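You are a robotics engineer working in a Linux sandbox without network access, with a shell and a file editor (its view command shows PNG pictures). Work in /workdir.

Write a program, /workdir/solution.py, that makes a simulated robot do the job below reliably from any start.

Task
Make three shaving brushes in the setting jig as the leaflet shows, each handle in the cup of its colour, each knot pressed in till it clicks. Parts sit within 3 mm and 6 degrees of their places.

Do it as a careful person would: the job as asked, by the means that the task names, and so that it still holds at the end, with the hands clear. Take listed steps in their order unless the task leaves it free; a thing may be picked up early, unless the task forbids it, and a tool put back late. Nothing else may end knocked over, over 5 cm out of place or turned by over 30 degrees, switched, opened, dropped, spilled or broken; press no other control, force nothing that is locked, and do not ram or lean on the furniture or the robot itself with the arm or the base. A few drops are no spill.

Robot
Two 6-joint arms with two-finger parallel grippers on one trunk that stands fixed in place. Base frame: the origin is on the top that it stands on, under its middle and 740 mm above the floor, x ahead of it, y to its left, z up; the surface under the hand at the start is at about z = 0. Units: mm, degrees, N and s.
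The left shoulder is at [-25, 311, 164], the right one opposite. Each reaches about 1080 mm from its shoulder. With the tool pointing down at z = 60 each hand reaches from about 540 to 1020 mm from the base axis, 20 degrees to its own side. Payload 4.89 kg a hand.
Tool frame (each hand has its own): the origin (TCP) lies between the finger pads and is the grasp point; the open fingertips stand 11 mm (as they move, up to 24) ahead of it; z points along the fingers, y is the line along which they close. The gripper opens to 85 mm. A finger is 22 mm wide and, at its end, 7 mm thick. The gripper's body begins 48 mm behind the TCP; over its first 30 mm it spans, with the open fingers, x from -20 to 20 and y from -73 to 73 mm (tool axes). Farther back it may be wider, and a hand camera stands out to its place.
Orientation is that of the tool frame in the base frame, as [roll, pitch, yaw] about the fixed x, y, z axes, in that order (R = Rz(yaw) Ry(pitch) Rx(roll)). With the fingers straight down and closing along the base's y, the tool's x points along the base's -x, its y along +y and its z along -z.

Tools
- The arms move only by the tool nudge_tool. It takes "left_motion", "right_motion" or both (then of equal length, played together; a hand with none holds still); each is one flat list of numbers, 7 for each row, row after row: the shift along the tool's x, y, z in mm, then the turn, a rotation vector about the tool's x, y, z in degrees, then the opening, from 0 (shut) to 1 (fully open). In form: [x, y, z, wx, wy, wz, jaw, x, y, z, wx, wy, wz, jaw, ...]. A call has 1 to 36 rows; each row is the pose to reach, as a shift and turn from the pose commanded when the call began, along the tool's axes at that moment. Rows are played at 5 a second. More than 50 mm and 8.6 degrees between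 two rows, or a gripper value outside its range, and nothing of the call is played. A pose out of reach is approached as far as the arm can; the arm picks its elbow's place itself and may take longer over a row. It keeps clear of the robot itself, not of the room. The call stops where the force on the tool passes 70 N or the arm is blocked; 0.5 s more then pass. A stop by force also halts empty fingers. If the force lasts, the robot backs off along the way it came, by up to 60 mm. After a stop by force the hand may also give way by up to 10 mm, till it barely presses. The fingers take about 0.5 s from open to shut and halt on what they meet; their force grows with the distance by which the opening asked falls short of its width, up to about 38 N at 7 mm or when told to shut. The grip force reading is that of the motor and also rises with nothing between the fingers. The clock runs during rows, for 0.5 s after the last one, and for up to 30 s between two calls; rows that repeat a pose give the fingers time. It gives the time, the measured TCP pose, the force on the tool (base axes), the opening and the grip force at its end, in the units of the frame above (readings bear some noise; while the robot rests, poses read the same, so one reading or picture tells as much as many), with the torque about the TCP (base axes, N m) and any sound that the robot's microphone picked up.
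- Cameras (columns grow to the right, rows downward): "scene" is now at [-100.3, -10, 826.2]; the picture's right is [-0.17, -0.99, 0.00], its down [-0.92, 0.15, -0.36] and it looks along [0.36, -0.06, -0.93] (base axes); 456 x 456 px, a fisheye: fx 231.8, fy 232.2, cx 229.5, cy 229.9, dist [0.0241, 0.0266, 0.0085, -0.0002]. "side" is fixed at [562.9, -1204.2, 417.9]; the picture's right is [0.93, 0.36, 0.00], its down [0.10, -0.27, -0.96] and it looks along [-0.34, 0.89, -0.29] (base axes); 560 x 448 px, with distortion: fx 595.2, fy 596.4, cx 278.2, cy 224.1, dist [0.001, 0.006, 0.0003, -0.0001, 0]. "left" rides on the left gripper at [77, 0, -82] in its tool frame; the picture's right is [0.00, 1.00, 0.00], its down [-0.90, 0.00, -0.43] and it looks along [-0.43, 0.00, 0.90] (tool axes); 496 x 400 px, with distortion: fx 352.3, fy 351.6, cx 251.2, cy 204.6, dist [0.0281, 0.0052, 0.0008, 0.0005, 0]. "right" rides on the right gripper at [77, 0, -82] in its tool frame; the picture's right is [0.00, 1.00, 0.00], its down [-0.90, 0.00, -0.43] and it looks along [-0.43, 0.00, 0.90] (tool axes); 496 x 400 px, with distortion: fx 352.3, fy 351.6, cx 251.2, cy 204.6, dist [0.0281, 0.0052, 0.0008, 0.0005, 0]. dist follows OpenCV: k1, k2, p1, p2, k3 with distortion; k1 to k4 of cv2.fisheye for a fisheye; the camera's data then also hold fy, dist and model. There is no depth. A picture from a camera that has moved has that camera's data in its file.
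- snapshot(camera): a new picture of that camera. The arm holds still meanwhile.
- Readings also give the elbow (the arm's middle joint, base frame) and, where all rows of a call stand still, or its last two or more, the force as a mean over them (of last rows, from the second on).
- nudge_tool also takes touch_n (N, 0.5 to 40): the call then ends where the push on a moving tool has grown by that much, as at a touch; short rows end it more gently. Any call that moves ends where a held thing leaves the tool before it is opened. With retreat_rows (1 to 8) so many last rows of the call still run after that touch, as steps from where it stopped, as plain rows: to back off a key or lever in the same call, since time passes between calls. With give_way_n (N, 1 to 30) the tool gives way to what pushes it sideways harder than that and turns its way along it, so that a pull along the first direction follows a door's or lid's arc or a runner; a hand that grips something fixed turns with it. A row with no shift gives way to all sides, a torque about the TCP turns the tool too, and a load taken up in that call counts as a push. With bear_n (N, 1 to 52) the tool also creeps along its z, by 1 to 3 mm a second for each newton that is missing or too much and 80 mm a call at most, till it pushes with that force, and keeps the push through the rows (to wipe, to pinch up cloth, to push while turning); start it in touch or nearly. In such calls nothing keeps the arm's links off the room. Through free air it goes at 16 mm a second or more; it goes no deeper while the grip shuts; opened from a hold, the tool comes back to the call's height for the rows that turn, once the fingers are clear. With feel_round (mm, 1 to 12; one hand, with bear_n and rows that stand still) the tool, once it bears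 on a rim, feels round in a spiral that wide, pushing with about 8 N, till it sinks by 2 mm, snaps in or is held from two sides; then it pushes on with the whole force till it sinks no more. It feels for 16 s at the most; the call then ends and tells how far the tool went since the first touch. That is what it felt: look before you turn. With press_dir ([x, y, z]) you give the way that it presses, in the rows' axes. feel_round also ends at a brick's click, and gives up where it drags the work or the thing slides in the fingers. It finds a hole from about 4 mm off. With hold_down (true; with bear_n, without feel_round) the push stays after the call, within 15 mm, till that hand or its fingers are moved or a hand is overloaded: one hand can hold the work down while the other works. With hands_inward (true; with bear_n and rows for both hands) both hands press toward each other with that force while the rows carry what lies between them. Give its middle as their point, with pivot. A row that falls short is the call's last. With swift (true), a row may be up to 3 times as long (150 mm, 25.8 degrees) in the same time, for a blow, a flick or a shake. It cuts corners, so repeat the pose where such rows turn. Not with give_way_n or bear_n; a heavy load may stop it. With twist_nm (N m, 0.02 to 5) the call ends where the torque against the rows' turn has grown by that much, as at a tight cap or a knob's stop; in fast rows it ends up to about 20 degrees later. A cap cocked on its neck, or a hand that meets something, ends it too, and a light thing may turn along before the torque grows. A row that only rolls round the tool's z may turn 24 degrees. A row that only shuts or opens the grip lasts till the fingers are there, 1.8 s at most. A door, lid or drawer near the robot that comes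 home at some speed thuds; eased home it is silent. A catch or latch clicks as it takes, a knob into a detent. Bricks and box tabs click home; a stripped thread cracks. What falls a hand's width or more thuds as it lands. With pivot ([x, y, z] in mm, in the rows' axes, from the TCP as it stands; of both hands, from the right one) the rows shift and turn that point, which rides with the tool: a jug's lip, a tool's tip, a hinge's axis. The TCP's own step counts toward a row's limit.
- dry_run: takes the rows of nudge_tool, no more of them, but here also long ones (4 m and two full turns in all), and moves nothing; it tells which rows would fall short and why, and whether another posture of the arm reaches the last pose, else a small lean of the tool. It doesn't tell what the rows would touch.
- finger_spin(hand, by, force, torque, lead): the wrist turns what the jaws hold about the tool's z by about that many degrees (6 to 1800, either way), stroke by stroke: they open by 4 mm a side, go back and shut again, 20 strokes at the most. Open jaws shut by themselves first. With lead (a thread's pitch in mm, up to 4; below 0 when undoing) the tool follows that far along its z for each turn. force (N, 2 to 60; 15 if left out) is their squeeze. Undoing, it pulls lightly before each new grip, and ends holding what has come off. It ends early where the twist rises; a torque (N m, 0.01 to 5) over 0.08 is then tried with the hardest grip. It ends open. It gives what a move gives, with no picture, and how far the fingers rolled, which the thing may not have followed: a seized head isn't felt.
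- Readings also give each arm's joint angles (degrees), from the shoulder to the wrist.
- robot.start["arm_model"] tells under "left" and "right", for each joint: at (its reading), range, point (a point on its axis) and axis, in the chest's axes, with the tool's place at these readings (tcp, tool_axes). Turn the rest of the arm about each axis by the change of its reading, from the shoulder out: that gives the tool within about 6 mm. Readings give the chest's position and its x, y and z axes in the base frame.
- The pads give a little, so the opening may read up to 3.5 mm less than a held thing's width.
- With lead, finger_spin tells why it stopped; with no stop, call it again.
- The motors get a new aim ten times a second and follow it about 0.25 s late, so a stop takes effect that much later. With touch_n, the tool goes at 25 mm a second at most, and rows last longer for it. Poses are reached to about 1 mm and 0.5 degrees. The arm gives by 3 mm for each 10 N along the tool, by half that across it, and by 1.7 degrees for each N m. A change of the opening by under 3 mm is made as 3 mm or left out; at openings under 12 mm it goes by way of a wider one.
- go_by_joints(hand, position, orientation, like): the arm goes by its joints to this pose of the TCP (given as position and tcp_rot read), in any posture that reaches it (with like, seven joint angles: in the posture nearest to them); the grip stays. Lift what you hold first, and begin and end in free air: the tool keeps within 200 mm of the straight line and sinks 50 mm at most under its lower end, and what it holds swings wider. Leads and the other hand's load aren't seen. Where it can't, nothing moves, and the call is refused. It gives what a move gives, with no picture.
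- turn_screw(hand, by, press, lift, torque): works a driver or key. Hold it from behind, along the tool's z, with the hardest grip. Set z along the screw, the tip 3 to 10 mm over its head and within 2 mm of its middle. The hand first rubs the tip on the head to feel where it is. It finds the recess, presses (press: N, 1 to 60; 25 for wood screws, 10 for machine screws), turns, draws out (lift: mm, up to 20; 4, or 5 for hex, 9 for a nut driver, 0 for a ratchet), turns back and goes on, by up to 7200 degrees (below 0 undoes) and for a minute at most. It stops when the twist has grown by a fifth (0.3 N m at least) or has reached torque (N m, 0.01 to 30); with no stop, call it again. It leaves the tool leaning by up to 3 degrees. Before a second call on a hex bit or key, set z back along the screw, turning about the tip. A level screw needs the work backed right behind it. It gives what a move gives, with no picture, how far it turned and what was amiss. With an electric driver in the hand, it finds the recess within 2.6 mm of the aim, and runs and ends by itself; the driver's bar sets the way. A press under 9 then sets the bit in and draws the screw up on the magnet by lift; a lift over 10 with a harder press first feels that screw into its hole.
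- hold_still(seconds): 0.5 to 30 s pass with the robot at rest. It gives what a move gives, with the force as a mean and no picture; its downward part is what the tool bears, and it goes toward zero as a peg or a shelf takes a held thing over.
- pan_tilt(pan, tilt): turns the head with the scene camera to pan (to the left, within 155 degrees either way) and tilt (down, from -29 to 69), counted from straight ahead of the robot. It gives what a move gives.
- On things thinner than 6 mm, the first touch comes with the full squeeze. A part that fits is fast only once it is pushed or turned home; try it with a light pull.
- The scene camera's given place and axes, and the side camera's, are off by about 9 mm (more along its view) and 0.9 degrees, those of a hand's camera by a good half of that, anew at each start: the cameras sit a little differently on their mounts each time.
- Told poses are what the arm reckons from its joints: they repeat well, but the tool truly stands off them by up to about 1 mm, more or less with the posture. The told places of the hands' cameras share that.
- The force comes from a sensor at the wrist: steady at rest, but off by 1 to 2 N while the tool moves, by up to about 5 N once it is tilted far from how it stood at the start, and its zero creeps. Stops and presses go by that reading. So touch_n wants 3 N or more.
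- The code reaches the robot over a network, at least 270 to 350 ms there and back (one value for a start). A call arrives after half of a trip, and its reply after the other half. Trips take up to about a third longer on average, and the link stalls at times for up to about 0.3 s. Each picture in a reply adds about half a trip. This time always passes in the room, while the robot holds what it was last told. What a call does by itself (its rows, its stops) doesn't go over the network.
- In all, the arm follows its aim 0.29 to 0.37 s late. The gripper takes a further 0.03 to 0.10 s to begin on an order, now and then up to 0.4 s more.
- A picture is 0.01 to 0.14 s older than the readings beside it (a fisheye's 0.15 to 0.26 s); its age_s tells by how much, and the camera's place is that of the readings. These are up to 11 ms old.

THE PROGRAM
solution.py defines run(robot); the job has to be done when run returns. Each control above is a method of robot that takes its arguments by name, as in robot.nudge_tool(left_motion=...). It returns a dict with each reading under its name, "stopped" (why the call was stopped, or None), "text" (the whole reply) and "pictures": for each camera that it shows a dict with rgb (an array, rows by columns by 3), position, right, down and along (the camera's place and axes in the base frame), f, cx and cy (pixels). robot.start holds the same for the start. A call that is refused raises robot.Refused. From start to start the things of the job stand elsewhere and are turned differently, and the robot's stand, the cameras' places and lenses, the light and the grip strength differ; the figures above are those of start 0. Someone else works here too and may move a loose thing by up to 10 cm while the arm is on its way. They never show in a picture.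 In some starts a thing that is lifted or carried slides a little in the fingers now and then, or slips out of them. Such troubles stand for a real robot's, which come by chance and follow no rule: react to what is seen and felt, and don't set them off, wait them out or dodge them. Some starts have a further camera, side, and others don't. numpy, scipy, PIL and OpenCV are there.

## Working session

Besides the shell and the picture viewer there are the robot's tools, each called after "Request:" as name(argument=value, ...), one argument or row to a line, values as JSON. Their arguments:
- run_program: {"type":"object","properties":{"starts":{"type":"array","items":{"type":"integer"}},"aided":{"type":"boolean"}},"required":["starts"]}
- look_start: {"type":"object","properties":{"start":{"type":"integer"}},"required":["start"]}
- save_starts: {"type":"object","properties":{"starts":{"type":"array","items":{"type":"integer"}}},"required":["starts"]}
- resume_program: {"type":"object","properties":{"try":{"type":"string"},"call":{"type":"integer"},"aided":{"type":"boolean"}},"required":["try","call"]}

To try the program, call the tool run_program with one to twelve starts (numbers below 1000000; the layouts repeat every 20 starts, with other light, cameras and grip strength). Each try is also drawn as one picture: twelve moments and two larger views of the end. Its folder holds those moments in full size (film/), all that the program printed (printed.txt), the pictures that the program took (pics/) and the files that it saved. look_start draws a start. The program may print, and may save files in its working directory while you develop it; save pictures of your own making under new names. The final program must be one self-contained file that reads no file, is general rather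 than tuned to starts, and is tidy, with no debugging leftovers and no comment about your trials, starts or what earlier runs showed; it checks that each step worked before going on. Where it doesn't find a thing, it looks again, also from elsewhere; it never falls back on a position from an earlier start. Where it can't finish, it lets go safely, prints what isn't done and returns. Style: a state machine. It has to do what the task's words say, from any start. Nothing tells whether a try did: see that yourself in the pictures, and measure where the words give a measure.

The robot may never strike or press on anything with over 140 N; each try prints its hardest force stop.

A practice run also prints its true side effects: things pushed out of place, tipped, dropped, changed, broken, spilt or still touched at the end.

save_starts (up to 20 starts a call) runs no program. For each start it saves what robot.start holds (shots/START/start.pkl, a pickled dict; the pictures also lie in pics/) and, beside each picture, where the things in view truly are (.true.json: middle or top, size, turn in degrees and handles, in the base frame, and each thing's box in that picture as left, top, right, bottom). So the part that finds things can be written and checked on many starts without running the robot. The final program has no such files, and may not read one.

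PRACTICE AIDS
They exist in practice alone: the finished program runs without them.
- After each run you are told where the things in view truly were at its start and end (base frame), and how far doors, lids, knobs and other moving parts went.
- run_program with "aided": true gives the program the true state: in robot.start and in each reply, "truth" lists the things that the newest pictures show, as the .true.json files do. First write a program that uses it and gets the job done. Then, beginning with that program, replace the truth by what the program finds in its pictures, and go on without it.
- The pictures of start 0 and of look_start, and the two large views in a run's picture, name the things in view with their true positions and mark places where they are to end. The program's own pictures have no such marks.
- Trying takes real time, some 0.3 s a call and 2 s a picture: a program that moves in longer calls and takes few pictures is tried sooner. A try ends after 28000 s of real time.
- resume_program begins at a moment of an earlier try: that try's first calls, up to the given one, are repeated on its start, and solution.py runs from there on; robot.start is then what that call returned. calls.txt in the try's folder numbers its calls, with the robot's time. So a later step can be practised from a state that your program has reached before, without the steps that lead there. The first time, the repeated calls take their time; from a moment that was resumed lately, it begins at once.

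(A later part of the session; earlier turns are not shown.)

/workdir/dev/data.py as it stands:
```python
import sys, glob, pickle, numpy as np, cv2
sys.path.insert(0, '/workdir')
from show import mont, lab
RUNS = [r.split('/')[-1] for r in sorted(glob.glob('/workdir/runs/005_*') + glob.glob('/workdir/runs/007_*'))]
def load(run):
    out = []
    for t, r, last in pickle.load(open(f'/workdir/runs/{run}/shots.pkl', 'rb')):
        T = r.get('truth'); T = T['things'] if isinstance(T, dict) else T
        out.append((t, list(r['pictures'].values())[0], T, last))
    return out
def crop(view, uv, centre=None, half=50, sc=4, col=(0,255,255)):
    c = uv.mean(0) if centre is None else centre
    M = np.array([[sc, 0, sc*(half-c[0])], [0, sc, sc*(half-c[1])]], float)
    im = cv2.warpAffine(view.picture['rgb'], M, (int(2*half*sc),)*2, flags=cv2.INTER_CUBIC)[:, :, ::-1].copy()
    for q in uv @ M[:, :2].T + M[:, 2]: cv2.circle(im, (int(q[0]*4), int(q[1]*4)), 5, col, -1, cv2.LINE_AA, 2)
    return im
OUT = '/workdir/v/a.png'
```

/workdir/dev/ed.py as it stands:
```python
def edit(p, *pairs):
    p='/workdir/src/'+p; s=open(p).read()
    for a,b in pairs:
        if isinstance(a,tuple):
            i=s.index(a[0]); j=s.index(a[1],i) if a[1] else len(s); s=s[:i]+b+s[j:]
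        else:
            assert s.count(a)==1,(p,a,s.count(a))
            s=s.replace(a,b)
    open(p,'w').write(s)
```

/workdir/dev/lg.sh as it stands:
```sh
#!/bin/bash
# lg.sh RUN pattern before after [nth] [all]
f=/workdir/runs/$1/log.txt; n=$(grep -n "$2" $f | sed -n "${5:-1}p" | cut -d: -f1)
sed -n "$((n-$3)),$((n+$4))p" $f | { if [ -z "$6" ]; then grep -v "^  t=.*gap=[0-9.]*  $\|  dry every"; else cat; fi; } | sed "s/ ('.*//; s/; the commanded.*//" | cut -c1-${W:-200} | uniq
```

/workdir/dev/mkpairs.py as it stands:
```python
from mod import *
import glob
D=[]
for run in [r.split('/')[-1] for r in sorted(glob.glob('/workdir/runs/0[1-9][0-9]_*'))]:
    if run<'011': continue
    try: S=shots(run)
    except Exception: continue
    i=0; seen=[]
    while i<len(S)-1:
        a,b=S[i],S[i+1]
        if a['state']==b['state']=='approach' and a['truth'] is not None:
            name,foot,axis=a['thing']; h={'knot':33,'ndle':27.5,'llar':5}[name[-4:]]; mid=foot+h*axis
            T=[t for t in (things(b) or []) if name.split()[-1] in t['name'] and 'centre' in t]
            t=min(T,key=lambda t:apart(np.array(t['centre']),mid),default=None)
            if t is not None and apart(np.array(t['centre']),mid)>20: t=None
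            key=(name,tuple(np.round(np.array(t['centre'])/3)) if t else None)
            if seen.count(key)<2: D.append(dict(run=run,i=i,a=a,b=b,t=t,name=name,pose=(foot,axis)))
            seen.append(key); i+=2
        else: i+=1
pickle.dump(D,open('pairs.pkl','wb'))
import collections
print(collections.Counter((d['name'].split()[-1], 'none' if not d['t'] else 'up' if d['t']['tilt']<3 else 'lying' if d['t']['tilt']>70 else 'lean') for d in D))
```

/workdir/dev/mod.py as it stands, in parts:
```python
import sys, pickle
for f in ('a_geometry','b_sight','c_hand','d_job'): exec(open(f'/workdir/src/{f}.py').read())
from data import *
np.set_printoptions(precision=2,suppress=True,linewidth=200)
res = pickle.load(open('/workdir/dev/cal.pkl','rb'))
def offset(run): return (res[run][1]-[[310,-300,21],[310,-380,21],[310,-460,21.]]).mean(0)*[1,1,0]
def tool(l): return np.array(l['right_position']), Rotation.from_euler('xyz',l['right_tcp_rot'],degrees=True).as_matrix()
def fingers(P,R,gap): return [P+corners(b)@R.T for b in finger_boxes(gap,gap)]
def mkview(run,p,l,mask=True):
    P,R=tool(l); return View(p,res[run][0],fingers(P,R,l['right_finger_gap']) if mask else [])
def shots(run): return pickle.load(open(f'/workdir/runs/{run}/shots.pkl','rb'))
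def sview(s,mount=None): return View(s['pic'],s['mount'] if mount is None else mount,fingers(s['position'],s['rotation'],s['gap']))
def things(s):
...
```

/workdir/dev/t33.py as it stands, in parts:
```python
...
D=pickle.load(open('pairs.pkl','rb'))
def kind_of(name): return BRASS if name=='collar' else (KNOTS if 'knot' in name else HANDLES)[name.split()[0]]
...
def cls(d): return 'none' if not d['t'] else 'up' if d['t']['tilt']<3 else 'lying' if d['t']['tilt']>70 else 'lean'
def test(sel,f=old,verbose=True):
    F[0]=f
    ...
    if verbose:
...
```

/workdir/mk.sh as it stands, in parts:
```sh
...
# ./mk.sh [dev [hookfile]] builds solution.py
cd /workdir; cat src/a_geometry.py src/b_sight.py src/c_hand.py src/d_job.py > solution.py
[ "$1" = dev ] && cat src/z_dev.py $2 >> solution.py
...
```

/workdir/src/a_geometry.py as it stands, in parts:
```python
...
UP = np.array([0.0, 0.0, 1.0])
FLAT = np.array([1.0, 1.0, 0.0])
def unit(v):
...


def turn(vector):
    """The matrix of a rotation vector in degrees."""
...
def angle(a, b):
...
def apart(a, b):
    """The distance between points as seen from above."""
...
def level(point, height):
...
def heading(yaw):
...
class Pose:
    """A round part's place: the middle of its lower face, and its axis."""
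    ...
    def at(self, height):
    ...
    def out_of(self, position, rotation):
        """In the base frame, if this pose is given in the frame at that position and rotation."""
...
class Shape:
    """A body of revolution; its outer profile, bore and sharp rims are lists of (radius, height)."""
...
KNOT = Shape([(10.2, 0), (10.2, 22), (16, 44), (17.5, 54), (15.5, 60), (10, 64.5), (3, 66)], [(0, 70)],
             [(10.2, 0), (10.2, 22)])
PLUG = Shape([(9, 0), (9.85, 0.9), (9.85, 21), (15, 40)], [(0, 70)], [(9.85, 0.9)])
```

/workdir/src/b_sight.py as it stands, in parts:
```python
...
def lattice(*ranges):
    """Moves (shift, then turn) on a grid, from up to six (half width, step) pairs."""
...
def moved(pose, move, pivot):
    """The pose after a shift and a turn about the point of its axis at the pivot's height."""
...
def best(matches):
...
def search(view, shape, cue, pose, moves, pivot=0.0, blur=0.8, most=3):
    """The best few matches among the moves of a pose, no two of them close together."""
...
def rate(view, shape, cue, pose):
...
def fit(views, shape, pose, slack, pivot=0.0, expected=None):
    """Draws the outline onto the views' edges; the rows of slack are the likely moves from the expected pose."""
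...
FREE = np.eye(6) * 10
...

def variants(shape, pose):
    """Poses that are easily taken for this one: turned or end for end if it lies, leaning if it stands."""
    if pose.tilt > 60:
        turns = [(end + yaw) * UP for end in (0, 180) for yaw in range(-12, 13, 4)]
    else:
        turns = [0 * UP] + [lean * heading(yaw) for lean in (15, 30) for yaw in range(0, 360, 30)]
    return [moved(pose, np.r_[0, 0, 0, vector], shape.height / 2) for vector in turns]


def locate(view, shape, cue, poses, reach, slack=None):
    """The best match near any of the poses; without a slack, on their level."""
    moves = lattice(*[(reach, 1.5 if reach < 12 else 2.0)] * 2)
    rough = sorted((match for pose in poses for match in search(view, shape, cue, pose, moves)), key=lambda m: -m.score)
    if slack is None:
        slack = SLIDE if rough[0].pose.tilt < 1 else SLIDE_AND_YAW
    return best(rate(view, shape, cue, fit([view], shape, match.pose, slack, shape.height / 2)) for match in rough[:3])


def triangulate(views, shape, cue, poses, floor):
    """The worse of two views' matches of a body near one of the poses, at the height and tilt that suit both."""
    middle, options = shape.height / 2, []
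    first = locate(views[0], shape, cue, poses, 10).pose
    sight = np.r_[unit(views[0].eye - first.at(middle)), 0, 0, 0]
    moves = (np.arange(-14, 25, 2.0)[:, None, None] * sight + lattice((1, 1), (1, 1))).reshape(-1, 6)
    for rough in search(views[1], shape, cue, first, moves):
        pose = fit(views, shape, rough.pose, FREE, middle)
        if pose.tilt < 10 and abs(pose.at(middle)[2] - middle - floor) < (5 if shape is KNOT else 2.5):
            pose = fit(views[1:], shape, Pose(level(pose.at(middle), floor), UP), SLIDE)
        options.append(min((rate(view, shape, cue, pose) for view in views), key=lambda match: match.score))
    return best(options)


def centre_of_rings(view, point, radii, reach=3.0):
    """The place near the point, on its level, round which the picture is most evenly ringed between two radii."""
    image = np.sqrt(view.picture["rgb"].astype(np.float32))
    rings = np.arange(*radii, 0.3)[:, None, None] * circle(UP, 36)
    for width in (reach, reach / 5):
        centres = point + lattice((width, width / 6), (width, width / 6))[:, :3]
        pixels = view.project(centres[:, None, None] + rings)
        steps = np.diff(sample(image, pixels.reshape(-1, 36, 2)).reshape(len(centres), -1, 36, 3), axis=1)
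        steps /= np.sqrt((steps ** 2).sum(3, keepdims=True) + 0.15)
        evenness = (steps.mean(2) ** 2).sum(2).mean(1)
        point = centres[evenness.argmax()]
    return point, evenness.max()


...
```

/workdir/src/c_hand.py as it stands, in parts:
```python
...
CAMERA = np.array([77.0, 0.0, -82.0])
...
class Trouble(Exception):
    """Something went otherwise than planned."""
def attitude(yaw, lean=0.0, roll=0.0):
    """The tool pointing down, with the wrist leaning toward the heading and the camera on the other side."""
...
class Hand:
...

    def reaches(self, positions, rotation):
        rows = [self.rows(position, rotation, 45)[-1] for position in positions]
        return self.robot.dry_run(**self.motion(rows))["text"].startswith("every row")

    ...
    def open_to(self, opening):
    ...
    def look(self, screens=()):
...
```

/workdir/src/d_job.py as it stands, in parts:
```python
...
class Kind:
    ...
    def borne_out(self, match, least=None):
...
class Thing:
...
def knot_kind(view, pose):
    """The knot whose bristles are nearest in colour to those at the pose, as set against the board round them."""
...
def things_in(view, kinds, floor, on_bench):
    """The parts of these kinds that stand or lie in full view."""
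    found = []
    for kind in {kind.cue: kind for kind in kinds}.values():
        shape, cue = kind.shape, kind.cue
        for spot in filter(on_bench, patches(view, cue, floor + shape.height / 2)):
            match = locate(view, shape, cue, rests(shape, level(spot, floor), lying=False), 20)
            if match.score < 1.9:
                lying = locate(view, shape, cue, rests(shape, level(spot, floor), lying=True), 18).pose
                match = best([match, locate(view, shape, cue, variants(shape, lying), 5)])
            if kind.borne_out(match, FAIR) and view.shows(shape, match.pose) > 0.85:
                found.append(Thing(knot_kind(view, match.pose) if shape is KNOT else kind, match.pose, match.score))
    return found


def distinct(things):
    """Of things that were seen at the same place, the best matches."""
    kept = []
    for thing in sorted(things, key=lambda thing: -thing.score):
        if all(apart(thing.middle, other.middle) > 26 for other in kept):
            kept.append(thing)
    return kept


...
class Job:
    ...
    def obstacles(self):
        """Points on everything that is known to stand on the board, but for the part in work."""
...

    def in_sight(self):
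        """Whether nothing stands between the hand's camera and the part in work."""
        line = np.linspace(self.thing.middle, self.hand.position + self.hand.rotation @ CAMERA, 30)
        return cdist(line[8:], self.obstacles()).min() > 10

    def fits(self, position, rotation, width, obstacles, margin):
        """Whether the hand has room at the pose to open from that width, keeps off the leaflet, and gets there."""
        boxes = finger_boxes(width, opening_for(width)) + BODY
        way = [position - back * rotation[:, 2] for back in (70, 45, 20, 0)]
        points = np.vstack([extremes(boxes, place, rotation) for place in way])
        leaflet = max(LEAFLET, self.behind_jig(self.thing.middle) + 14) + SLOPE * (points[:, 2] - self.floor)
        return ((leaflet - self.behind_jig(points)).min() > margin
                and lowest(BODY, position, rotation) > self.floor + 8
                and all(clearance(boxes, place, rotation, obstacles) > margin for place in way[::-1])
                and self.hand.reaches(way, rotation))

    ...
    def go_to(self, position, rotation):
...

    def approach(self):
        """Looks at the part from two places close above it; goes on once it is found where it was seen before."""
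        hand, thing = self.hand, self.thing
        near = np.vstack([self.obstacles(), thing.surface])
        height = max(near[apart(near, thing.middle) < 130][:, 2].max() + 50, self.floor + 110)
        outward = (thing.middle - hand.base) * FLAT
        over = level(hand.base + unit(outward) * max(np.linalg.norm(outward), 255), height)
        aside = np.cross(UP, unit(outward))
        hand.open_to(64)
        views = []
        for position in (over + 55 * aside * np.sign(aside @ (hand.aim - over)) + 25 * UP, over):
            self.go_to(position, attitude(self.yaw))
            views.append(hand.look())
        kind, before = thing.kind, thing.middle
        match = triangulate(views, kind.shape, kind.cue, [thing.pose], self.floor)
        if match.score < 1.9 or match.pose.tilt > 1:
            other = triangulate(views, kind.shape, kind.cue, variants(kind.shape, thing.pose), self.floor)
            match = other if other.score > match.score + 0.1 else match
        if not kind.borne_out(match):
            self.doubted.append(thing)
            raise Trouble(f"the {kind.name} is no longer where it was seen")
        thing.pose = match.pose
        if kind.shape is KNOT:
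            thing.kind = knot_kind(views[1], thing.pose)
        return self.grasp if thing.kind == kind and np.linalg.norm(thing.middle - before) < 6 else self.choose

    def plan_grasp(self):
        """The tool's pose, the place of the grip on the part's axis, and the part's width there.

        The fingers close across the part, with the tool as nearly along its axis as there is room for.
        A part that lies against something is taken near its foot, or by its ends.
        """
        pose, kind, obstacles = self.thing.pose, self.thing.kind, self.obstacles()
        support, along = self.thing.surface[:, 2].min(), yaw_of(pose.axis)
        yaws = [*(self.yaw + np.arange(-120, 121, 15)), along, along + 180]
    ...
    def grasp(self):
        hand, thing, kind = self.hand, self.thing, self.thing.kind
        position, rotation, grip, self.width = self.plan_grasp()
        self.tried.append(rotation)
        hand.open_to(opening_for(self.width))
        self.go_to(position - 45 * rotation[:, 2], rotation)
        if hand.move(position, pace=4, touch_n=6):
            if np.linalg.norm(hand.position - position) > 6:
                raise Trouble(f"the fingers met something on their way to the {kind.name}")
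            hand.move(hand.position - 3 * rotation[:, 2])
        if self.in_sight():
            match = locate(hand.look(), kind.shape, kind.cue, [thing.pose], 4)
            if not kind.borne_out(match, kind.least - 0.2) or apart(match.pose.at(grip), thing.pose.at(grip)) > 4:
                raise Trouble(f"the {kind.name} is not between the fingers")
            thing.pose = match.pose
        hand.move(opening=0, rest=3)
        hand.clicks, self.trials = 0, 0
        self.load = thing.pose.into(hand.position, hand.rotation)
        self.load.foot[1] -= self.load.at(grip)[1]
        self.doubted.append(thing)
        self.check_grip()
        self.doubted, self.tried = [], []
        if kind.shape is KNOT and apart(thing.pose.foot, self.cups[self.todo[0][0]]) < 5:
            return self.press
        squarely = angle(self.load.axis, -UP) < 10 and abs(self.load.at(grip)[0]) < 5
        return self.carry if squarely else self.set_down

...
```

View /workdir/v/a.png

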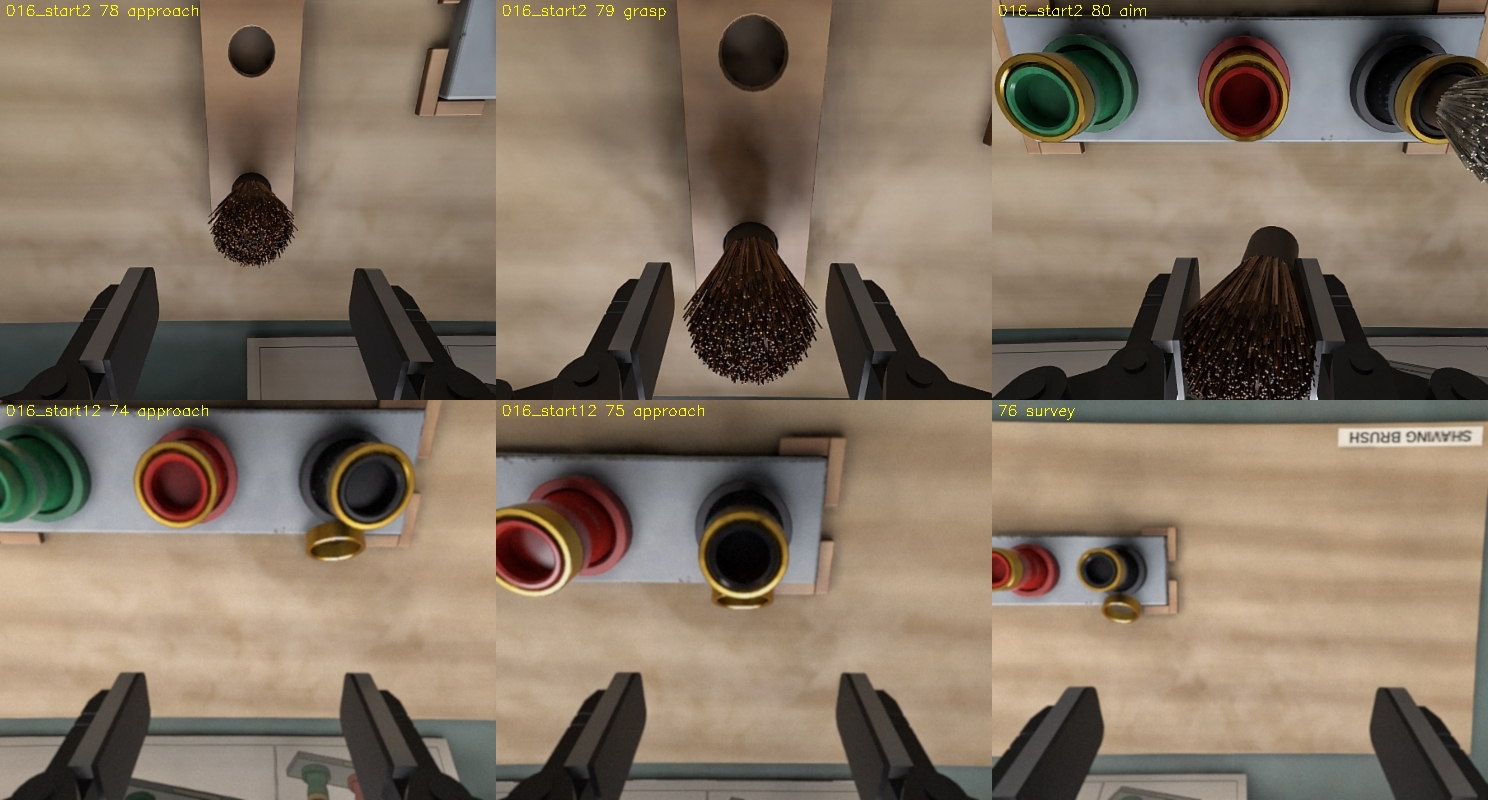

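```bash
cd /workdir/dev && python - <<'E'
from ed import edit
edit('b_sight.py',
(("def variants(","def locate("),
'''def turned(shape, pose):
    """Poses that are easily taken for that of a lying body: turned a little, or end for end."""
    return [moved(pose, np.r_[0, 0, 0, 0, 0, end + yaw], shape.height / 2) for end in (0, 180) for yaw in range(-12, 13, 4)]


def leaning(shape, pose, tilts):
    """Poses with the same middle that lean by these angles to all sides."""
    axes = [turn(tilt * heading(yaw)) @ UP for tilt in tilts for yaw in range(0, 360, 30 if tilt < 40 else 15)]
    return [Pose(pose.at(shape.height / 2) - shape.height / 2 * axis, axis) for axis in axes]


'''))
edit('d_job.py',
("variants(shape, lying)","turned(shape, lying)"),
('''def distinct(things):''','''def close_match(views, thing, floor):
    """The match of a part in two close views; where it is not plainly upright, other attitudes are tried too."""
    shape, cue, pose = thing.kind.shape, thing.kind.cue, thing.pose
    match = triangulate(views, shape, cue, [pose], floor)
    if match.score > 1.9 and match.pose.tilt < 1:
        return match
    groups = [turned(shape, pose) if pose.tilt > 60 else leaning(shape, pose, (0, 15, 30)), leaning(shape, pose, (45, 60, 75))]
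    other = best(triangulate(views, shape, cue, poses, floor) for poses in groups)
    return other if other.score > match.score + 0.1 else match


def distinct(things):'''),
(("    def in_sight(","    def fits("),
'''    def view_room(self, position, rotation):
        """By how much the camera's line of sight to the part in work misses other things."""
        line = np.linspace(self.thing.middle, position + rotation @ CAMERA, 30)
        return cdist(line[8:], self.obstacles()).min()

'''),
("if self.in_sight():","if self.view_room(position, rotation) > 10:"),
(("    def approach(","    def plan_grasp("),
'''    def plan_views(self):
        """The tool's rotation and two places close over the part in work, from which it is hidden the least."""
        hand, middle = self.hand, self.thing.middle
        near = np.vstack([self.obstacles(), self.thing.surface])
        over = level(middle, max(near[apart(near, middle) < 130][:, 2].max() + 50, self.floor + 110))
        plans = []
        for yaw in (0, 90, -90):
            rotation = attitude(self.yaw + yaw)
            asides = sorted((over + side * rotation[:, 1] for side in (55, -55)), key=lambda place: apart(place, hand.aim))
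            plans += [(rotation, [hand.within_reach(aside + 25 * UP), hand.within_reach(over)]) for aside in asides]
        return max(plans, key=lambda plan: min(20, *(self.view_room(place, plan[0]) for place in plan[1])))

    def approach(self):
        """Looks at the part from two places close above it; goes on once it is found where it was seen before."""
        thing, kind, before = self.thing, self.thing.kind, self.thing.middle
        rotation, places = self.plan_views()
        self.hand.open_to(64)
        views = []
        for place in places:
            self.go_to(place, rotation)
            views.append(self.hand.look())
        match = close_match(views, thing, self.floor)
        if not kind.borne_out(match):
            self.doubted.append(thing)
            raise Trouble(f"the {kind.name} is no longer where it was seen")
        thing.pose = match.pose
        if kind.shape is KNOT:
            thing.kind = knot_kind(views[1], thing.pose)
        return self.grasp if thing.kind == kind and np.linalg.norm(thing.middle - before) < 6 else self.choose

'''))
edit('c_hand.py',
("    def reaches(",'''    def within_reach(self, position):
        """The position, moved out if it is too near the arm's base for a hand that points down."""
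        outward = (position - self.base) * FLAT
        return level(self.base + unit(outward) * max(np.linalg.norm(outward), 255), position[2])

    def reaches('''))
E
python mkpairs.py; cat > t36.py <<'E'
from t33 import *
def new(views,kind,pose,floor): return close_match(views,Thing(kind,pose),floor)
test(lambda d:cls(d) in('lean','none') or d['name']=='collar' and cls(d)=='lying',new)
for nm in ('handle','collar','knot'):
  for c in ('up','lying'):
    R=test(lambda d:nm in d['name'] and cls(d)==c,new,0); E=np.array([np.linalg.norm(r[3]) for r in R]); s=np.array([2*r[1]+r[2] for r in R])
    print(nm,c,len(R),'err',np.percentile(E,[50,95,100]),'score',np.percentile(s,[0,5,50]),'tilt',np.percentile([r[4] for r in R],[0,5,95,100]),[(D[r[0]]['run'],D[r[0]]['i']) for r,e in zip(R,E) if e>4])
E
time python t36.py
```

```text
Counter({('collar', 'up'): 150, ('handle', 'up'): 130, ('knot', 'up'): 119, ('knot', 'lying'): 24, ('handle', 'lying'): 22, ('collar', 'lean'): 9, ('knot', 'none'): 6, ('collar', 'lying'): 3, ('knot', 'lean'): 1, ('handle', 'none'): 1})
012_start16 66 brown knot ([395.0, -600.0, 43.0], 16) e 0.58 m 0.79 [0.2 0.1 2. ] 13 -61
012_start7 69 white knot None e 0.41 m 0.18 [nan nan nan] 81 -94
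012_start7 71 white knot None e 0.39 m 0.19 [nan nan nan] 61 91
013_start10 164 collar ([348.0, -425.0, 23.0], 35) e 0.86 m 0.78 [ 0.7 -0.3 -1.1] 35 -0
013_start10 166 collar ([348.0, -425.0, 23.0], 35) e 0.85 m 0.77 [ 1.1 -0.3 -1.8] 35 0
013_start11 178 collar ([360.0, -294.0, 17.0], 11) e 0.90 m 0.18 [-0.2  0.1  0. ] 11 -44
013_start11 190 collar ([360.0, -294.0, 17.0], 11) e 0.90 m 0.18 [-0.2  0.2  0.4] 11 -45
015_start1 71 white knot None e 0.35 m 0.15 [nan nan nan] 77 90
015_start1 73 white knot None e 0.38 m 0.17 [nan nan nan] 64 91
015_start13 26 red handle None e 0.05 m -0.08 [nan nan nan] 2 148
015_start13 46 collar ([382.0, -294.0, 14.0], 180) e 0.91 m 0.41 [ 0.7  0.6 -0.5] 0 0
015_start18 94 white knot None e 0.28 m 0.24 [nan nan nan] 84 99
015_start18 96 white knot None e 0.32 m 0.19 [nan nan nan] 80 103
015_start19 52 collar ([401.0, -462.0, 14.0], 180) e 0.90 m 0.38 [0.4 1.1 0.5] 0 0
015_start4 56 collar ([416.0, -298.0, 14.0], 180) e 0.88 m 0.81 [ 0.6 -0.3  0.2] 0 0
016_start12 74 collar ([345.0, -300.0, 25.0], 50) e 0.42 m 0.31 [ 0.2  0.3 -1.3] 54 4
016_start12 98 collar ([345.0, -300.0, 25.0], 50) e 0.43 m 0.36 [ 0.1  0.2 -0.7] 53 3
016_start16 53 collar ([355.0, -380.0, 21.0], 25) e 0.80 m 0.61 [ 0.   0.1 -1. ] 25 0
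016_start16 55 collar ([355.0, -380.0, 21.0], 25) e 0.76 m 0.71 [ 0.3  0.5 -1.2] 25 -1
016_start2 62 collar ([366.0, -263.0, 17.0], 11) e 0.88 m 0.38 [ 0.  -0.3  0.4] 12 2
handle up 130 err [0.54 1.25 1.67] score [1.73 1.87 2.09] tilt [0. 0. 0. 0.] []
handle lying 22 err [0.97 1.92 3.25] score [1.61 1.92 2.02] tilt [86.36 87.15 90.87 91.06] []
collar up 150 err [ 0.6   9.03 11.95] score [2.   2.04 2.25] tilt [ 0.    0.    7.39 14.05] [('011_start12', 26), ('013_start10', 33), ('014_start11', 35), ('014_start2', 50), ('014_start2', 63), ('015_start15', 38), ('015_start15', 57), ('015_start15', 59), ('015_start17', 33), ('015_start2', 35), ('015_start2', 37), ('015_start2', 56), ('016_start12', 37), ('016_start12', 65), ('016_start2', 47)]
collar lying 3 err [1.05 1.26 1.28] score [2.17 2.18 2.24] tilt [0. 0. 0. 0.] []
knot up 119 err [ 0.67  1.46 14.49] score [1.17 1.33 1.65] tilt [ 0.    0.    0.   42.48] [('015_start13', 72), ('015_start13', 74)]
knot lying 24 err [1.53 3.52 4.22] score [1.23 1.39 1.63] tilt [74.29 74.48 89.4  91.18] [('015_start18', 61)]
real	3m14.166s
user	5m58.335s
sys	0m5.423s
```

```bash
cd /workdir/dev && cat > t37.py <<'E'
from t33 import *
def new(views,kind,pose,floor): return close_match(views,Thing(kind,pose),floor)
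def first(views,kind,pose,floor): return triangulate(views,kind.shape,kind.cue,[pose],floor)
L=[('011_start12', 26), ('013_start10', 33), ('014_start11', 35), ('014_start2', 50), ('014_start2', 63), ('015_start15', 38), ('015_start15', 57), ('015_start15', 59), ('015_start17', 33), ('015_start2', 35), ('015_start2', 37), ('015_start2', 56), ('016_start12', 37), ('016_start12', 65), ('016_start2', 47),('015_start13', 72), ('015_start13', 74)]
sel=lambda d:(d['run'],d['i']) in L
for a,b in zip(test(sel,first,0),test(sel,new,0)):
    d=D[a[0]]; print(d['run'],d['i'],d['name'],d['t']['centre'],'prior',d['pose'][0].round(),f"{angle(d['pose'][1],UP):.0f}",*[f'| e {r[1]:.2f} m {r[2]:.2f} {r[3].round(1)} {r[4]:.0f}' for r in (a,b)])
E
python t37.py; python ov.py 011_start12 collar 26 27 28 29 30 >/dev/null; W=140 ./lg.sh 011_start12 "SNAP 26" 2 22
```

```text
011_start12 26 collar [320.0, -105.0, 14.0] prior [ 320. -104.    9.] 0 | e 0.81 m 0.49 [ 0.7  1.3 -4.4] 7 | e 0.81 m 0.49 [ 0.7  1.3 -4.4] 7
013_start10 33 collar [320.0, -105.0, 14.0] prior [ 320. -105.    9.] 0 | e 0.80 m 0.53 [  3.3   0.8 -11.5] 5 | e 0.80 m 0.53 [  3.3   0.8 -11.5] 5
014_start11 35 collar [390.0, -105.0, 14.0] prior [ 390. -105.   10.] 0 | e 0.82 m 0.47 [ 1.8  1.2 -6.9] 6 | e 0.82 m 0.47 [ 1.8  1.2 -6.9] 6
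014_start2 50 collar [250.0, -105.0, 14.0] prior [ 249. -105.    9.] 0 | e 0.77 m 0.62 [ 2.3  0.8 -8.5] 11 | e 0.77 m 0.62 [ 2.3  0.8 -8.5] 11
014_start2 63 collar [320.0, -105.0, 14.0] prior [ 320. -105.    9.] 0 | e 0.77 m 0.51 [ 2.3  1.4 -9. ] 8 | e 0.77 m 0.51 [ 2.3  1.4 -9. ] 8
015_start13 72 black knot [250.0, -595.0, 42.0] prior [ 251. -595.    9.] 0 | e 0.39 m 0.78 [ 1.  -0.3 -0.5] 0 | e 0.47 m 0.78 [10.4 -8.   6.1] 42
015_start13 74 black knot [250.0, -595.0, 42.0] prior [ 274. -598.   11.] 25 | e 0.52 m 0.68 [ 9.3 -0.9 -0.4] 24 | e 0.63 m 0.72 [13.7 -1.   4.3] 42
015_start15 38 collar [320.0, -105.0, 14.0] prior [ 320. -105.    9.] 0 | e 0.79 m 0.60 [ 2.6  0.8 -9.3] 9 | e 0.79 m 0.60 [ 2.6  0.8 -9.3] 9
015_start15 57 collar [289.0, -155.0, 14.0] prior [ 289. -155.    9.] 0 | e 0.80 m 0.51 [ 2.7  0.8 -8.6] 8 | e 0.80 m 0.51 [ 2.7  0.8 -8.6] 8
015_start15 59 collar [289.0, -155.0, 14.0] prior [ 292. -155.    0.] 8 | e 0.82 m 0.47 [ 2.  -0.5 -3.4] 2 | e 0.82 m 0.47 [ 2.  -0.5 -3.4] 2
015_start17 33 collar [390.0, -105.0, 14.0] prior [ 389. -105.    9.] 0 | e 0.88 m 0.45 [ 1.   0.2 -4.1] 2 | e 0.88 m 0.45 [ 1.   0.2 -4.1] 2
015_start2 35 collar [320.0, -105.0, 14.0] prior [ 320. -105.    9.] 0 | e 0.79 m 0.56 [ 2.4  1.1 -8.6] 9 | e 0.79 m 0.56 [ 2.4  1.1 -8.6] 9
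015_start2 37 collar [320.0, -105.0, 14.0] prior [ 323. -104.    0.] 9 | e 0.73 m 0.55 [ 1.2 -0.4 -6.5] 14 | e 0.73 m 0.55 [ 1.2 -0.4 -6.5] 14
015_start2 56 collar [250.0, -105.0, 14.0] prior [ 249. -105.    9.] 0 | e 0.84 m 0.51 [ 2.3  0.9 -9.1] 10 | e 0.84 m 0.51 [ 2.3  0.9 -9.1] 10
016_start12 37 collar [250.0, -105.0, 14.0] prior [ 250. -105.    9.] 0 | e 0.78 m 0.51 [  2.7   0.9 -10.7] 5 | e 0.78 m 0.51 [  2.7   0.9 -10.7] 5
016_start12 65 collar [390.0, -105.0, 14.0] prior [ 389. -103.    9.] 0 | e 0.81 m 0.44 [  3.2   1.4 -10.8] 5 | e 0.81 m 0.44 [  3.2   1.4 -10.8] 5
016_start2 47 collar [250.0, -105.0, 14.0] prior [ 250. -104.    9.] 0 | e 0.82 m 0.51 [  3.1   0.9 -10.4] 11 | e 0.82 m 0.51 [  3.1   0.9 -10.4] 11
  SNAP 26
  SNAP 27
  ~ triangulate [ 320.2 -104.3    9.1] tilt 0 e 0.87 m 0.29
= [ 320.2 -104.3    9.1] [0. 0. 1.]
grasp
  SNAP 28
  ~ locate [ 320.1 -104.4    9.1] tilt 0 e 0.87 m 0.55
= load [ 0.1 -0.  25. ] [0.  0.1] 
carry
aim
  SNAP 29
```

```bash
cd /workdir/dev && python - <<'E'
from ed import edit
edit('b_sight.py',
(("def triangulate(","def centre_of_rings("),
'''def agreed(views, shape, cue, pose):
    """The worst of the views' matches with a pose."""
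    return min((rate(view, shape, cue, pose) for view in views), key=lambda match: match.score)


def triangulate(views, shape, cue, poses):
    """The match of a body near one of the poses, at the height and tilt that suit two views."""
    first = locate(views[0], shape, cue, poses, 10).pose
    sight = np.r_[unit(views[0].eye - first.at(shape.height / 2)), 0, 0, 0]
    moves = (np.arange(-14, 25, 2.0)[:, None, None] * sight + lattice((1, 1), (1, 1))).reshape(-1, 6)
    return best(agreed(views, shape, cue, fit(views, shape, rough.pose, FREE, shape.height / 2))
                for rough in search(views[1], shape, cue, first, moves))


'''))
edit('d_job.py',
(("def close_match(","def distinct("),
'''def close_match(views, thing, floor):
    """The match of a part in two close views: standing on the board, unless another pose suits them clearly better."""
    shape, cue, pose = thing.kind.shape, thing.kind.cue, thing.pose
    standing = agreed(views, shape, cue, locate(views[1], shape, cue, [Pose(level(thing.middle, floor), UP)], 10).pose)
    if standing.edges > 0.8:
        return standing
    groups = [[pose], turned(shape, pose) if pose.tilt > 60 else leaning(shape, pose, (15, 30)),
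              leaning(shape, pose, (45, 60, 75))]
    other = None
    for poses in groups:
        match = triangulate(views, shape, cue, poses)
        other = match if not other or match.score > other.score + 0.1 else other
    return other if other.score > standing.score + 0.3 else standing


'''))
E
cat > t38.py <<'E'
from t33 import *
def one2(k):
    d=D[k]; kind=kind_of(d['name']); views=[sview(d['a']),sview(d['b'])]; floor=np.mean(list(d['a']['cups'].values()),0)[2]-12
    shape,cue,pose=kind.shape,kind.cue,Pose(*d['pose']); mid=pose.at(shape.height/2)
    M=[agreed(views, shape, cue, locate(views[1], shape, cue, [Pose(level(mid, floor), UP)], 10).pose)]
    M+=[triangulate(views,shape,cue,g) for g in [[pose], turned(shape, pose) if pose.tilt > 60 else leaning(shape, pose, (15, 30)), leaning(shape, pose, (45, 60, 75))]]
    return [(m.edges,m.material,np.linalg.norm(m.pose.at(shape.height/2)-d['t']['centre']) if d['t'] else np.nan,m.pose.tilt) for m in M]
with mp.Pool(2) as p: R=np.array(p.map(one2,range(len(D))))
pickle.dump((R,[(d['run'],d['i'],d['name'],cls(d),d['t'] and d['t']['centre'],d['t'] and d['t']['tilt']) for d in D]),open('t38.pkl','wb'))
E
time python t38.py; cat > t39.py <<'E'
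import pickle, numpy as np
np.set_printoptions(precision=2,suppress=True,linewidth=200)
R,I=pickle.load(open('t38.pkl','rb'))
for nm in ('handle','collar','knot'):
    st=np.array([nm in i[2] and i[4] is not None and (i[5]<3 or i[5]>177) and i[4][2]<{'handle':39,'collar':16,'knot':44}[nm] for i in I]); ot=np.array([nm in i[2] and i[4] is not None for i in I])&~st
    for w in (1,0.5,0):
        S=2*R[...,0]+w*R[...,1]; gain=S[:,1:].max(1)-S[:,0]
        print(nm,w,'standing: gain',np.sort(gain[st])[-5:],'others: gain',np.sort(gain[ot])[:6])
    print('  standing edges',np.percentile(R[st,0,0],[0,5,50]),'err',np.percentile(R[st,0,2],[50,100]),'others: standing edges',np.sort(R[ot,0,0])[-4:])
E
python t39.py
```

```text
handle 1 standing: gain [0.05 0.06 0.06 0.07 0.07] others: gain [1.5  1.55 1.63 1.63 1.66 1.67]
handle 0.5 standing: gain [0.06 0.08 0.08 0.1  0.1 ] others: gain [1.33 1.36 1.36 1.39 1.41 1.45]
handle 0 standing: gain [0.06 0.1  0.12 0.12 0.13] others: gain [1.1  1.11 1.11 1.11 1.22 1.23]
  standing edges [0.61 0.69 0.79] err [0.54 1.67] others: standing edges [0.04 0.08 0.11 0.12]
collar 1 standing: gain [0.11 0.11 0.11 0.16 0.17] others: gain [0.05 0.13 0.19 0.88 0.91 1.12]
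collar 0.5 standing: gain [0.09 0.09 0.11 0.13 0.15] others: gain [0.05 0.23 0.28 0.71 0.75 0.9 ]
collar 0 standing: gain [0.08 0.09 0.14 0.19 0.19] others: gain [0.04 0.32 0.36 0.51 0.62 0.64]
  standing edges [0.76 0.84 0.88] err [0.56 2.94] others: standing edges [0.53 0.7  0.74 0.88]
knot 1 standing: gain [0.31 0.32 0.32 0.39 0.39] others: gain [0.61 0.84 0.91 0.93 0.93 0.93]
knot 0.5 standing: gain [0.32 0.32 0.33 0.39 0.4 ] others: gain [0.56 0.78 0.78 0.83 0.86 0.9 ]
knot 0 standing: gain [0.33 0.33 0.33 0.39 0.41] others: gain [0.51 0.63 0.7  0.72 0.76 0.82]
  standing edges [0.19 0.27 0.42] err [0.62 1.86] others: standing edges [0.18 0.2  0.21 0.22]
real	4m59.620s
user	9m39.317s
sys	0m4.463s
```

```bash
cd /workdir/dev && cat >> t39.py <<'E'
S=2*R[...,0]+R[...,1]
for groups in ([1,2,3],[2,3]):
    k=np.array(groups)[S[:,groups].argmax(1)]; k[S[np.arange(len(S)),k]<S[:,0]+0.5]=0; k[S[:,0]>1.8]=0
    E=R[np.arange(len(S)),k,2]; print(groups,'free chosen',(k>0).sum(),np.nanpercentile(E[k>0],[50,90,100]),[(I[j][:4],round(E[j],1),k[j]) for j in range(len(E)) if E[j]>3])
E
python t39.py | tail -2; python - <<'E'
from ed import edit
edit('d_job.py',
(("    if standing.edges > 0.8:","def distinct("),
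'''    if standing.score > 1.8:
        return standing
    near = turned(shape, pose) if pose.tilt > 60 else leaning(shape, pose, (15, 30))
    other = best(triangulate(views, shape, cue, poses) for poses in ([pose], near, leaning(shape, pose, (45, 60, 75))))
    return other if other.score > standing.score + 0.5 else standing


'''))
E
cat > mkaim.py <<'E'
from mod import *
import glob
D=[]
for run in [r.split('/')[-1] for r in sorted(glob.glob('/workdir/runs/0[1-9][0-9]_*'))]:
    if run<'011': continue
    S=shots(run)
    for i,s in enumerate(S):
        if s['state']=='aim' and s['truth'] is not None and 'knot' in s['thing'][0]:
            T=[t for t in things(s) if 'knot' in t['name'] and 'centre' in t and apart(np.array(t['centre']),s['position'])<25]
            if T: D.append(dict(run=run,i=i,s=s,t=T[0]))
pickle.dump(D,open('aims.pkl','wb')); print(len(D))
for d in D:
    s=d['s']; e=Pose(*s['load']).out_of(s['position'],s['rotation']); dv=d['t']['centre']-e.at(33)
    if np.linalg.norm(dv)>2.5 or d['t']['tilt']>3: print(d['run'],d['i'],s['thing'][0],dv.round(1),d['t']['tilt'],s['gap'])
print(np.percentile([d['s']['gap'] for d in D],[0,5,50,95,100]))
E
python mkaim.py
```

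```text
[1, 2, 3] free chosen 60 [1.16 2.31 4.22] [(('015_start13', 18, 'black handle', 'lying'), np.float64(3.3), np.int64(1)), (('015_start18', 61, 'white knot', 'lying'), np.float64(4.2), np.int64(2)), (('015_start4', 70, 'white knot', 'lying'), np.float64(3.3), np.int64(1)), (('015_start4', 72, 'white knot', 'lying'), np.float64(3.6), np.int64(1)), (('016_start2', 62, 'collar', 'lean'), np.float64(3.3), np.int64(0))]
[2, 3] free chosen 60 [1.27 2.37 4.75] [(('014_start11', 78, 'black knot', 'up'), np.float64(4.8), np.int64(2)), (('015_start13', 18, 'black handle', 'lying'), np.float64(3.2), np.int64(2)), (('015_start18', 61, 'white knot', 'lying'), np.float64(4.2), np.int64(2)), (('015_start4', 70, 'white knot', 'lying'), np.float64(3.3), np.int64(2)), (('015_start4', 72, 'white knot', 'lying'), np.float64(3.6), np.int64(3)), (('016_start2', 62, 'collar', 'lean'), np.float64(3.3), np.int64(0))]
113
011_start12 55 black knot [-0.9  0.5  0.4] 4 35.1
011_start16 49 brown knot [0.5 2.  0.7] 5 35.2
011_start5 49 brown knot [-2.7 -0.1  0.6] 1 35.6
011_start5 54 black knot [ 0.5 -1.3  1. ] 4 35.2
012_start16 69 brown knot [-3.6  4.   1.3] 16 34.0
013_start5 113 black knot [-2.7 -0.3 -1.6] 13 34.5
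014_start8 63 brown knot [0.3 1.2 1.8] 5 35.1
015_start1 121 black knot [ 0.4 -1.2 -3. ] 12 35.6
015_start13 65 white knot [-1.2  0.8  1.9] 4 35.2
015_start17 64 brown knot [-3.6  0.5 -1.2] 13 35.7
015_start2 115 black knot [-1.8  0.7 -2. ] 15 34.4
015_start4 78 white knot [-4.2  0.3  0.5] 0 35.3
016_start16 63 white knot [0.1 2.1 1. ] 5 35.2
016_start2 80 brown knot [ 0.2  4.6 11.5] 12 33.2
[33.2 34.3 35.6 35.7 35.7]
```

```bash
cd /workdir/dev && cat > t40.py <<'E'
from mod import *
import multiprocessing as mp
D=pickle.load(open('aims.pkl','rb'))
P2=Shape([(9, 0), (9.85, 0.9), (9.85, 21), (15, 40)], [(0, 70)], [(9.85, 0.9),(9.85,21)])
CFG={'now':(PLUG,lattice((0, 1), (1.5, 1.5), (1.5, 1.5), (15, 1.5), (9, 1.5)), [0.7, 0.7, 1, 6, 4]),
 'wide':(PLUG,lattice((0, 1), (1.5, 1.5), (12, 3), (18, 1.5), (18, 1.5)), [0.7, 0.7, 5, 6, 6]),
 'rim':(P2,lattice((0, 1), (1.5, 1.5), (1.5, 1.5), (18, 1.5), (18, 1.5)), [0.7, 0.7, 1, 6, 6]),
 'rimwide':(P2,lattice((0, 1), (1.5, 1.5), (12, 3), (18, 1.5), (18, 1.5)), [0.7, 0.7, 5, 6, 6])}
def one(k):
    d=D[k]; s=d['s']; view=sview(s); R=s['rotation']; out=[]
    for shape,moves,slack in CFG.values():
        to_base=np.kron(np.eye(2),R.T); expected=Pose(*s['load']).out_of(s['position'],R); sl=np.eye(5,6)*np.c_[slack]@to_base
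        m=best(rate(view,shape,'bristle',fit([view],shape,r.pose,sl,57,expected)) for r in search(view,shape,'bristle',expected,moves@to_base,57))
        out.append([*(m.pose.at(33)-d['t']['centre']),m.pose.tilt-d['t']['tilt'],m.edges,*(m.pose.foot-expected.foot)])
    return out
with mp.Pool(2) as p: R=np.array(p.map(one,range(len(D))))
pickle.dump(R,open('t40.pkl','wb'))
for j,n in enumerate(CFG): print(n,'mean',R[:,j,:4].mean(0),'sd',R[:,j,:4].std(0),'max',np.abs(R[:,j,:4]).max(0),'edges',np.percentile(R[:,j,4],[0,5,50]))
for k,d in enumerate(D):
    if d['t']['tilt']>8: print(d['run'],d['s']['gap'],d['t']['tilt'],*[f"| {R[k,j,:4].round(1)} {R[k,j,4]:.2f}" for j in range(4)])
E
time python t40.py
```

```text
now mean [ 0.25  0.24 -0.08  0.18] sd [0.73 0.44 1.22 0.86] max [ 2.84  1.62 10.39  5.17] edges [0.49 0.75 0.92]
wide mean [0.26 0.22 0.25 0.4 ] sd [0.98 0.49 1.58 1.02] max [6.97 1.92 9.7  6.5 ] edges [0.36 0.74 0.92]
rim mean [ 0.25  0.24 -0.02  0.17] sd [0.67 0.43 1.29 0.84] max [ 2.82  1.6  10.51  5.97] edges [0.41 0.72 0.85]
rimwide mean [0.23 0.21 0.2  0.25] sd [0.98 0.48 1.41 0.82] max [6.86 2.   9.   6.35] edges [0.31 0.72 0.85]
012_start16 34.0 16 | [-0.4 -0.2 -0.6 -1.7] 0.84 | [-0.4 -0.2 -0.6 -1.6] 0.84 | [-0.4 -0.2 -0.4 -1.5] 0.79 | [-0.5 -0.2 -0.2 -1.6] 0.79
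013_start5 34.5 13 | [-1.2  0.6  2.  -1.8] 0.88 | [-1.2  0.3  4.  -0.6] 0.95 | [-1.   0.4  2.5 -1.1] 0.82 | [-1.3  0.3  4.  -0.7] 0.83
015_start1 35.6 12 | [-2.8  0.3  2.9 -5.2] 0.78 | [-3.4  1.   9.7 -1.3] 0.85 | [-1.7  0.7  4.1 -6. ] 0.72 | [-3.2  0.9  9.  -1.8] 0.81
015_start17 35.7 13 | [-1.3  0.3  1.9  0.2] 0.97 | [-1.3  0.3  2.2  0.5] 0.97 | [-1.3  0.3  2.1  0.4] 0.90 | [-1.4  0.3  2.4  0.4] 0.90
015_start2 34.4 15 | [-2.5  0.2  2.4 -3.1] 0.84 | [-2.4  0.6  5.3 -1.2] 0.97 | [-2.   0.6  3.4 -2.1] 0.86 | [-2.5  0.6  5.8 -1.2] 0.89
016_start2 33.2 12 | [  2.8   0.5 -10.4   1.7] 0.49 | [ 7.  -1.9 -3.7  6.5] 0.36 | [  2.8   0.5 -10.5   1.9] 0.41 | [ 6.9 -2.  -3.3  6.4] 0.31
real	0m43.579s
user	1m13.319s
sys	0m9.689s
```

```bash
cd /workdir/dev && for r in 016_start2 016_start3; do W=330 ./lg.sh $r "row 7" 0 22 | grep "^= [a-z]* [a-z\[]"; done; grep -l "stopped in row.*left the tool" ../runs/0*/log.txt; grep -h -B1 "t=.*stopped in row.*left the tool" ../runs/0*/log.txt | cut -c1-130; python - <<'E'
import pickle,numpy as np
R=pickle.load(open('t40.pkl','rb')); print(np.sort(R[:,0,4])[:8])
E
```

```text
= collar [390.0, -104.0, 14.0] 0 2.58; collar [343.0, -183.0, 14.0] 0 2.54; collar [250.0, -105.0, 14.0] 0 2.53; black knot [250.0, -595.0, 42.0] 0 2.12; brown knot [389.0, -595.0, 42.0] 0 2.07; white knot [320.0, -595.0, 42.0] 0 1.73
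= collar [353.0, -217.0, 14.0] 0 2.63; collar [250.0, -105.0, 14.0] 0 2.49; brown knot [390.0, -596.0, 42.0] 0 2.11; black knot [250.0, -596.0, 42.0] 0 1.95; white knot [320.0, -596.0, 42.0] 0 1.68
../runs/005_start3/log.txt
../runs/007_start13/log.txt
../runs/012_start9/log.txt
../runs/013_start5/log.txt
../runs/014_start2/log.txt
../runs/015_start18/log.txt
../runs/016_start2/log.txt
../runs/016_start3/log.txt
go [ 390.2 -104.9   33.2] t=207.1 p=[390.4, -105.2, 33.3] r=[179.9, 0.0, -179.7] F=[0.3, -0.3, 0.1] T=[0.05, 0.02, 0.02] gap=33.5 
go [ 390. -105.  125.] t=208.7 p=[389.3, -105.4, 126.1] r=[179.8, 0.0, -179.7] F=[0.5, -0.4, -0.1] T=[0.05, 0.08, 0.0] gap=0.0 gf=
--
SNAP lift black handle [('black handle', [338.0, -176.0, 26.0], 90), ('brass collar', [250.0, -105.0, 14.0], 0), ('red handle', [3
go [ 360 -300  140] t=111.5 p=[388.1, -188.9, 139.9] r=[179.9, 0.0, 180.0] F=[-0.1, 0.0, 0.2] T=[0.01, -0.01, -0.01] gap=0.0 gf=30
--
  t=1086.8 n=1 p=[362.2, -459.7, 133.7] r=[-179.9, 0.0, 179.9] F=[0.0, -0.4, 0.6] gap=33.2  
  t=1089.0 n=13 p=[372.0, -333.1, 133.3] r=[-179.9, 0.0, 139.0] F=[0.2, 0.0, 1.4] gap=0.0 stopped in row 7 (right hand): the held 
--
  t=1147.1 n=13 p=[385.4, -185.1, 166.4] r=[-179.8, -0.3, -90.1] F=[-0.2, -0.9, 1.3] gap=35.3  
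  t=1148.9 n=5 p=[384.6, -185.6, 87.0] r=[-179.9, -0.3, -90.1] F=[0.2, -0.2, 1.5] gap=0.0 stopped in row 5 (right hand): the held 
--
  t=606.2 n=1 p=[250.2, -105.1, 57.6] r=[-180.0, 0.1, -179.9] F=[0.2, 0.3, 0.4] gap=33.5  
  t=608.8 n=8 p=[361.2, -250.2, 57.5] r=[179.9, 0.0, -179.9] F=[0.1, 0.5, 0.6] gap=0.0 stopped in row 8 (right hand): the held thi
--
  t=196.0 n=4 p=[363.1, -246.4, 82.5] r=[178.2, -0.1, 179.9] F=[-2.9, 13.3, 16.3] gap=27.6  
  t=197.6 n=9 p=[362.2, -324.9, 76.3] r=[180.0, 0.1, -180.0] F=[-0.7, 0.1, -0.1] gap=0.0 stopped in row 4 (right hand): the held t
--
  dry every row is in reach
  t=275.8 n=3 p=[398.5, -223.8, 98.7] r=[179.8, -45.0, 81.3] F=[-0.6, 0.1, -1.2] gap=0.0 stopped in row 3 (right hand): the held t
--
  dry every row is in reach
  t=624.1 n=4 p=[352.3, -423.7, 85.1] r=[-179.7, -15.8, 79.9] F=[0.6, -0.9, -0.3] gap=0.0 stopped in row 4 (right hand): the held 
--
  t=269.6 n=1 p=[319.9, -104.7, 56.9] r=[-180.0, 0.0, -179.8] F=[0.0, -0.7, -0.5] gap=33.6  
  t=271.9 n=7 p=[361.1, -249.0, 57.5] r=[180.0, -0.2, 179.9] F=[-0.1, -0.1, -0.2] gap=0.0 stopped in row 7 (right hand): the held 
--
  t=334.6 n=1 p=[320.8, -104.6, 57.2] r=[-180.0, -0.2, -179.9] F=[0.6, -0.4, -0.9] gap=33.5  
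  t=337.0 n=7 p=[362.0, -250.0, 57.2] r=[-180.0, -0.1, 179.7] F=[0.0, -0.4, -0.2] gap=0.0 stopped in row 7 (right hand): the held 
[0.48658853 0.7216766  0.73214122 0.73900796 0.75327229 0.75360112
 0.75392623 0.7601605 ]
```

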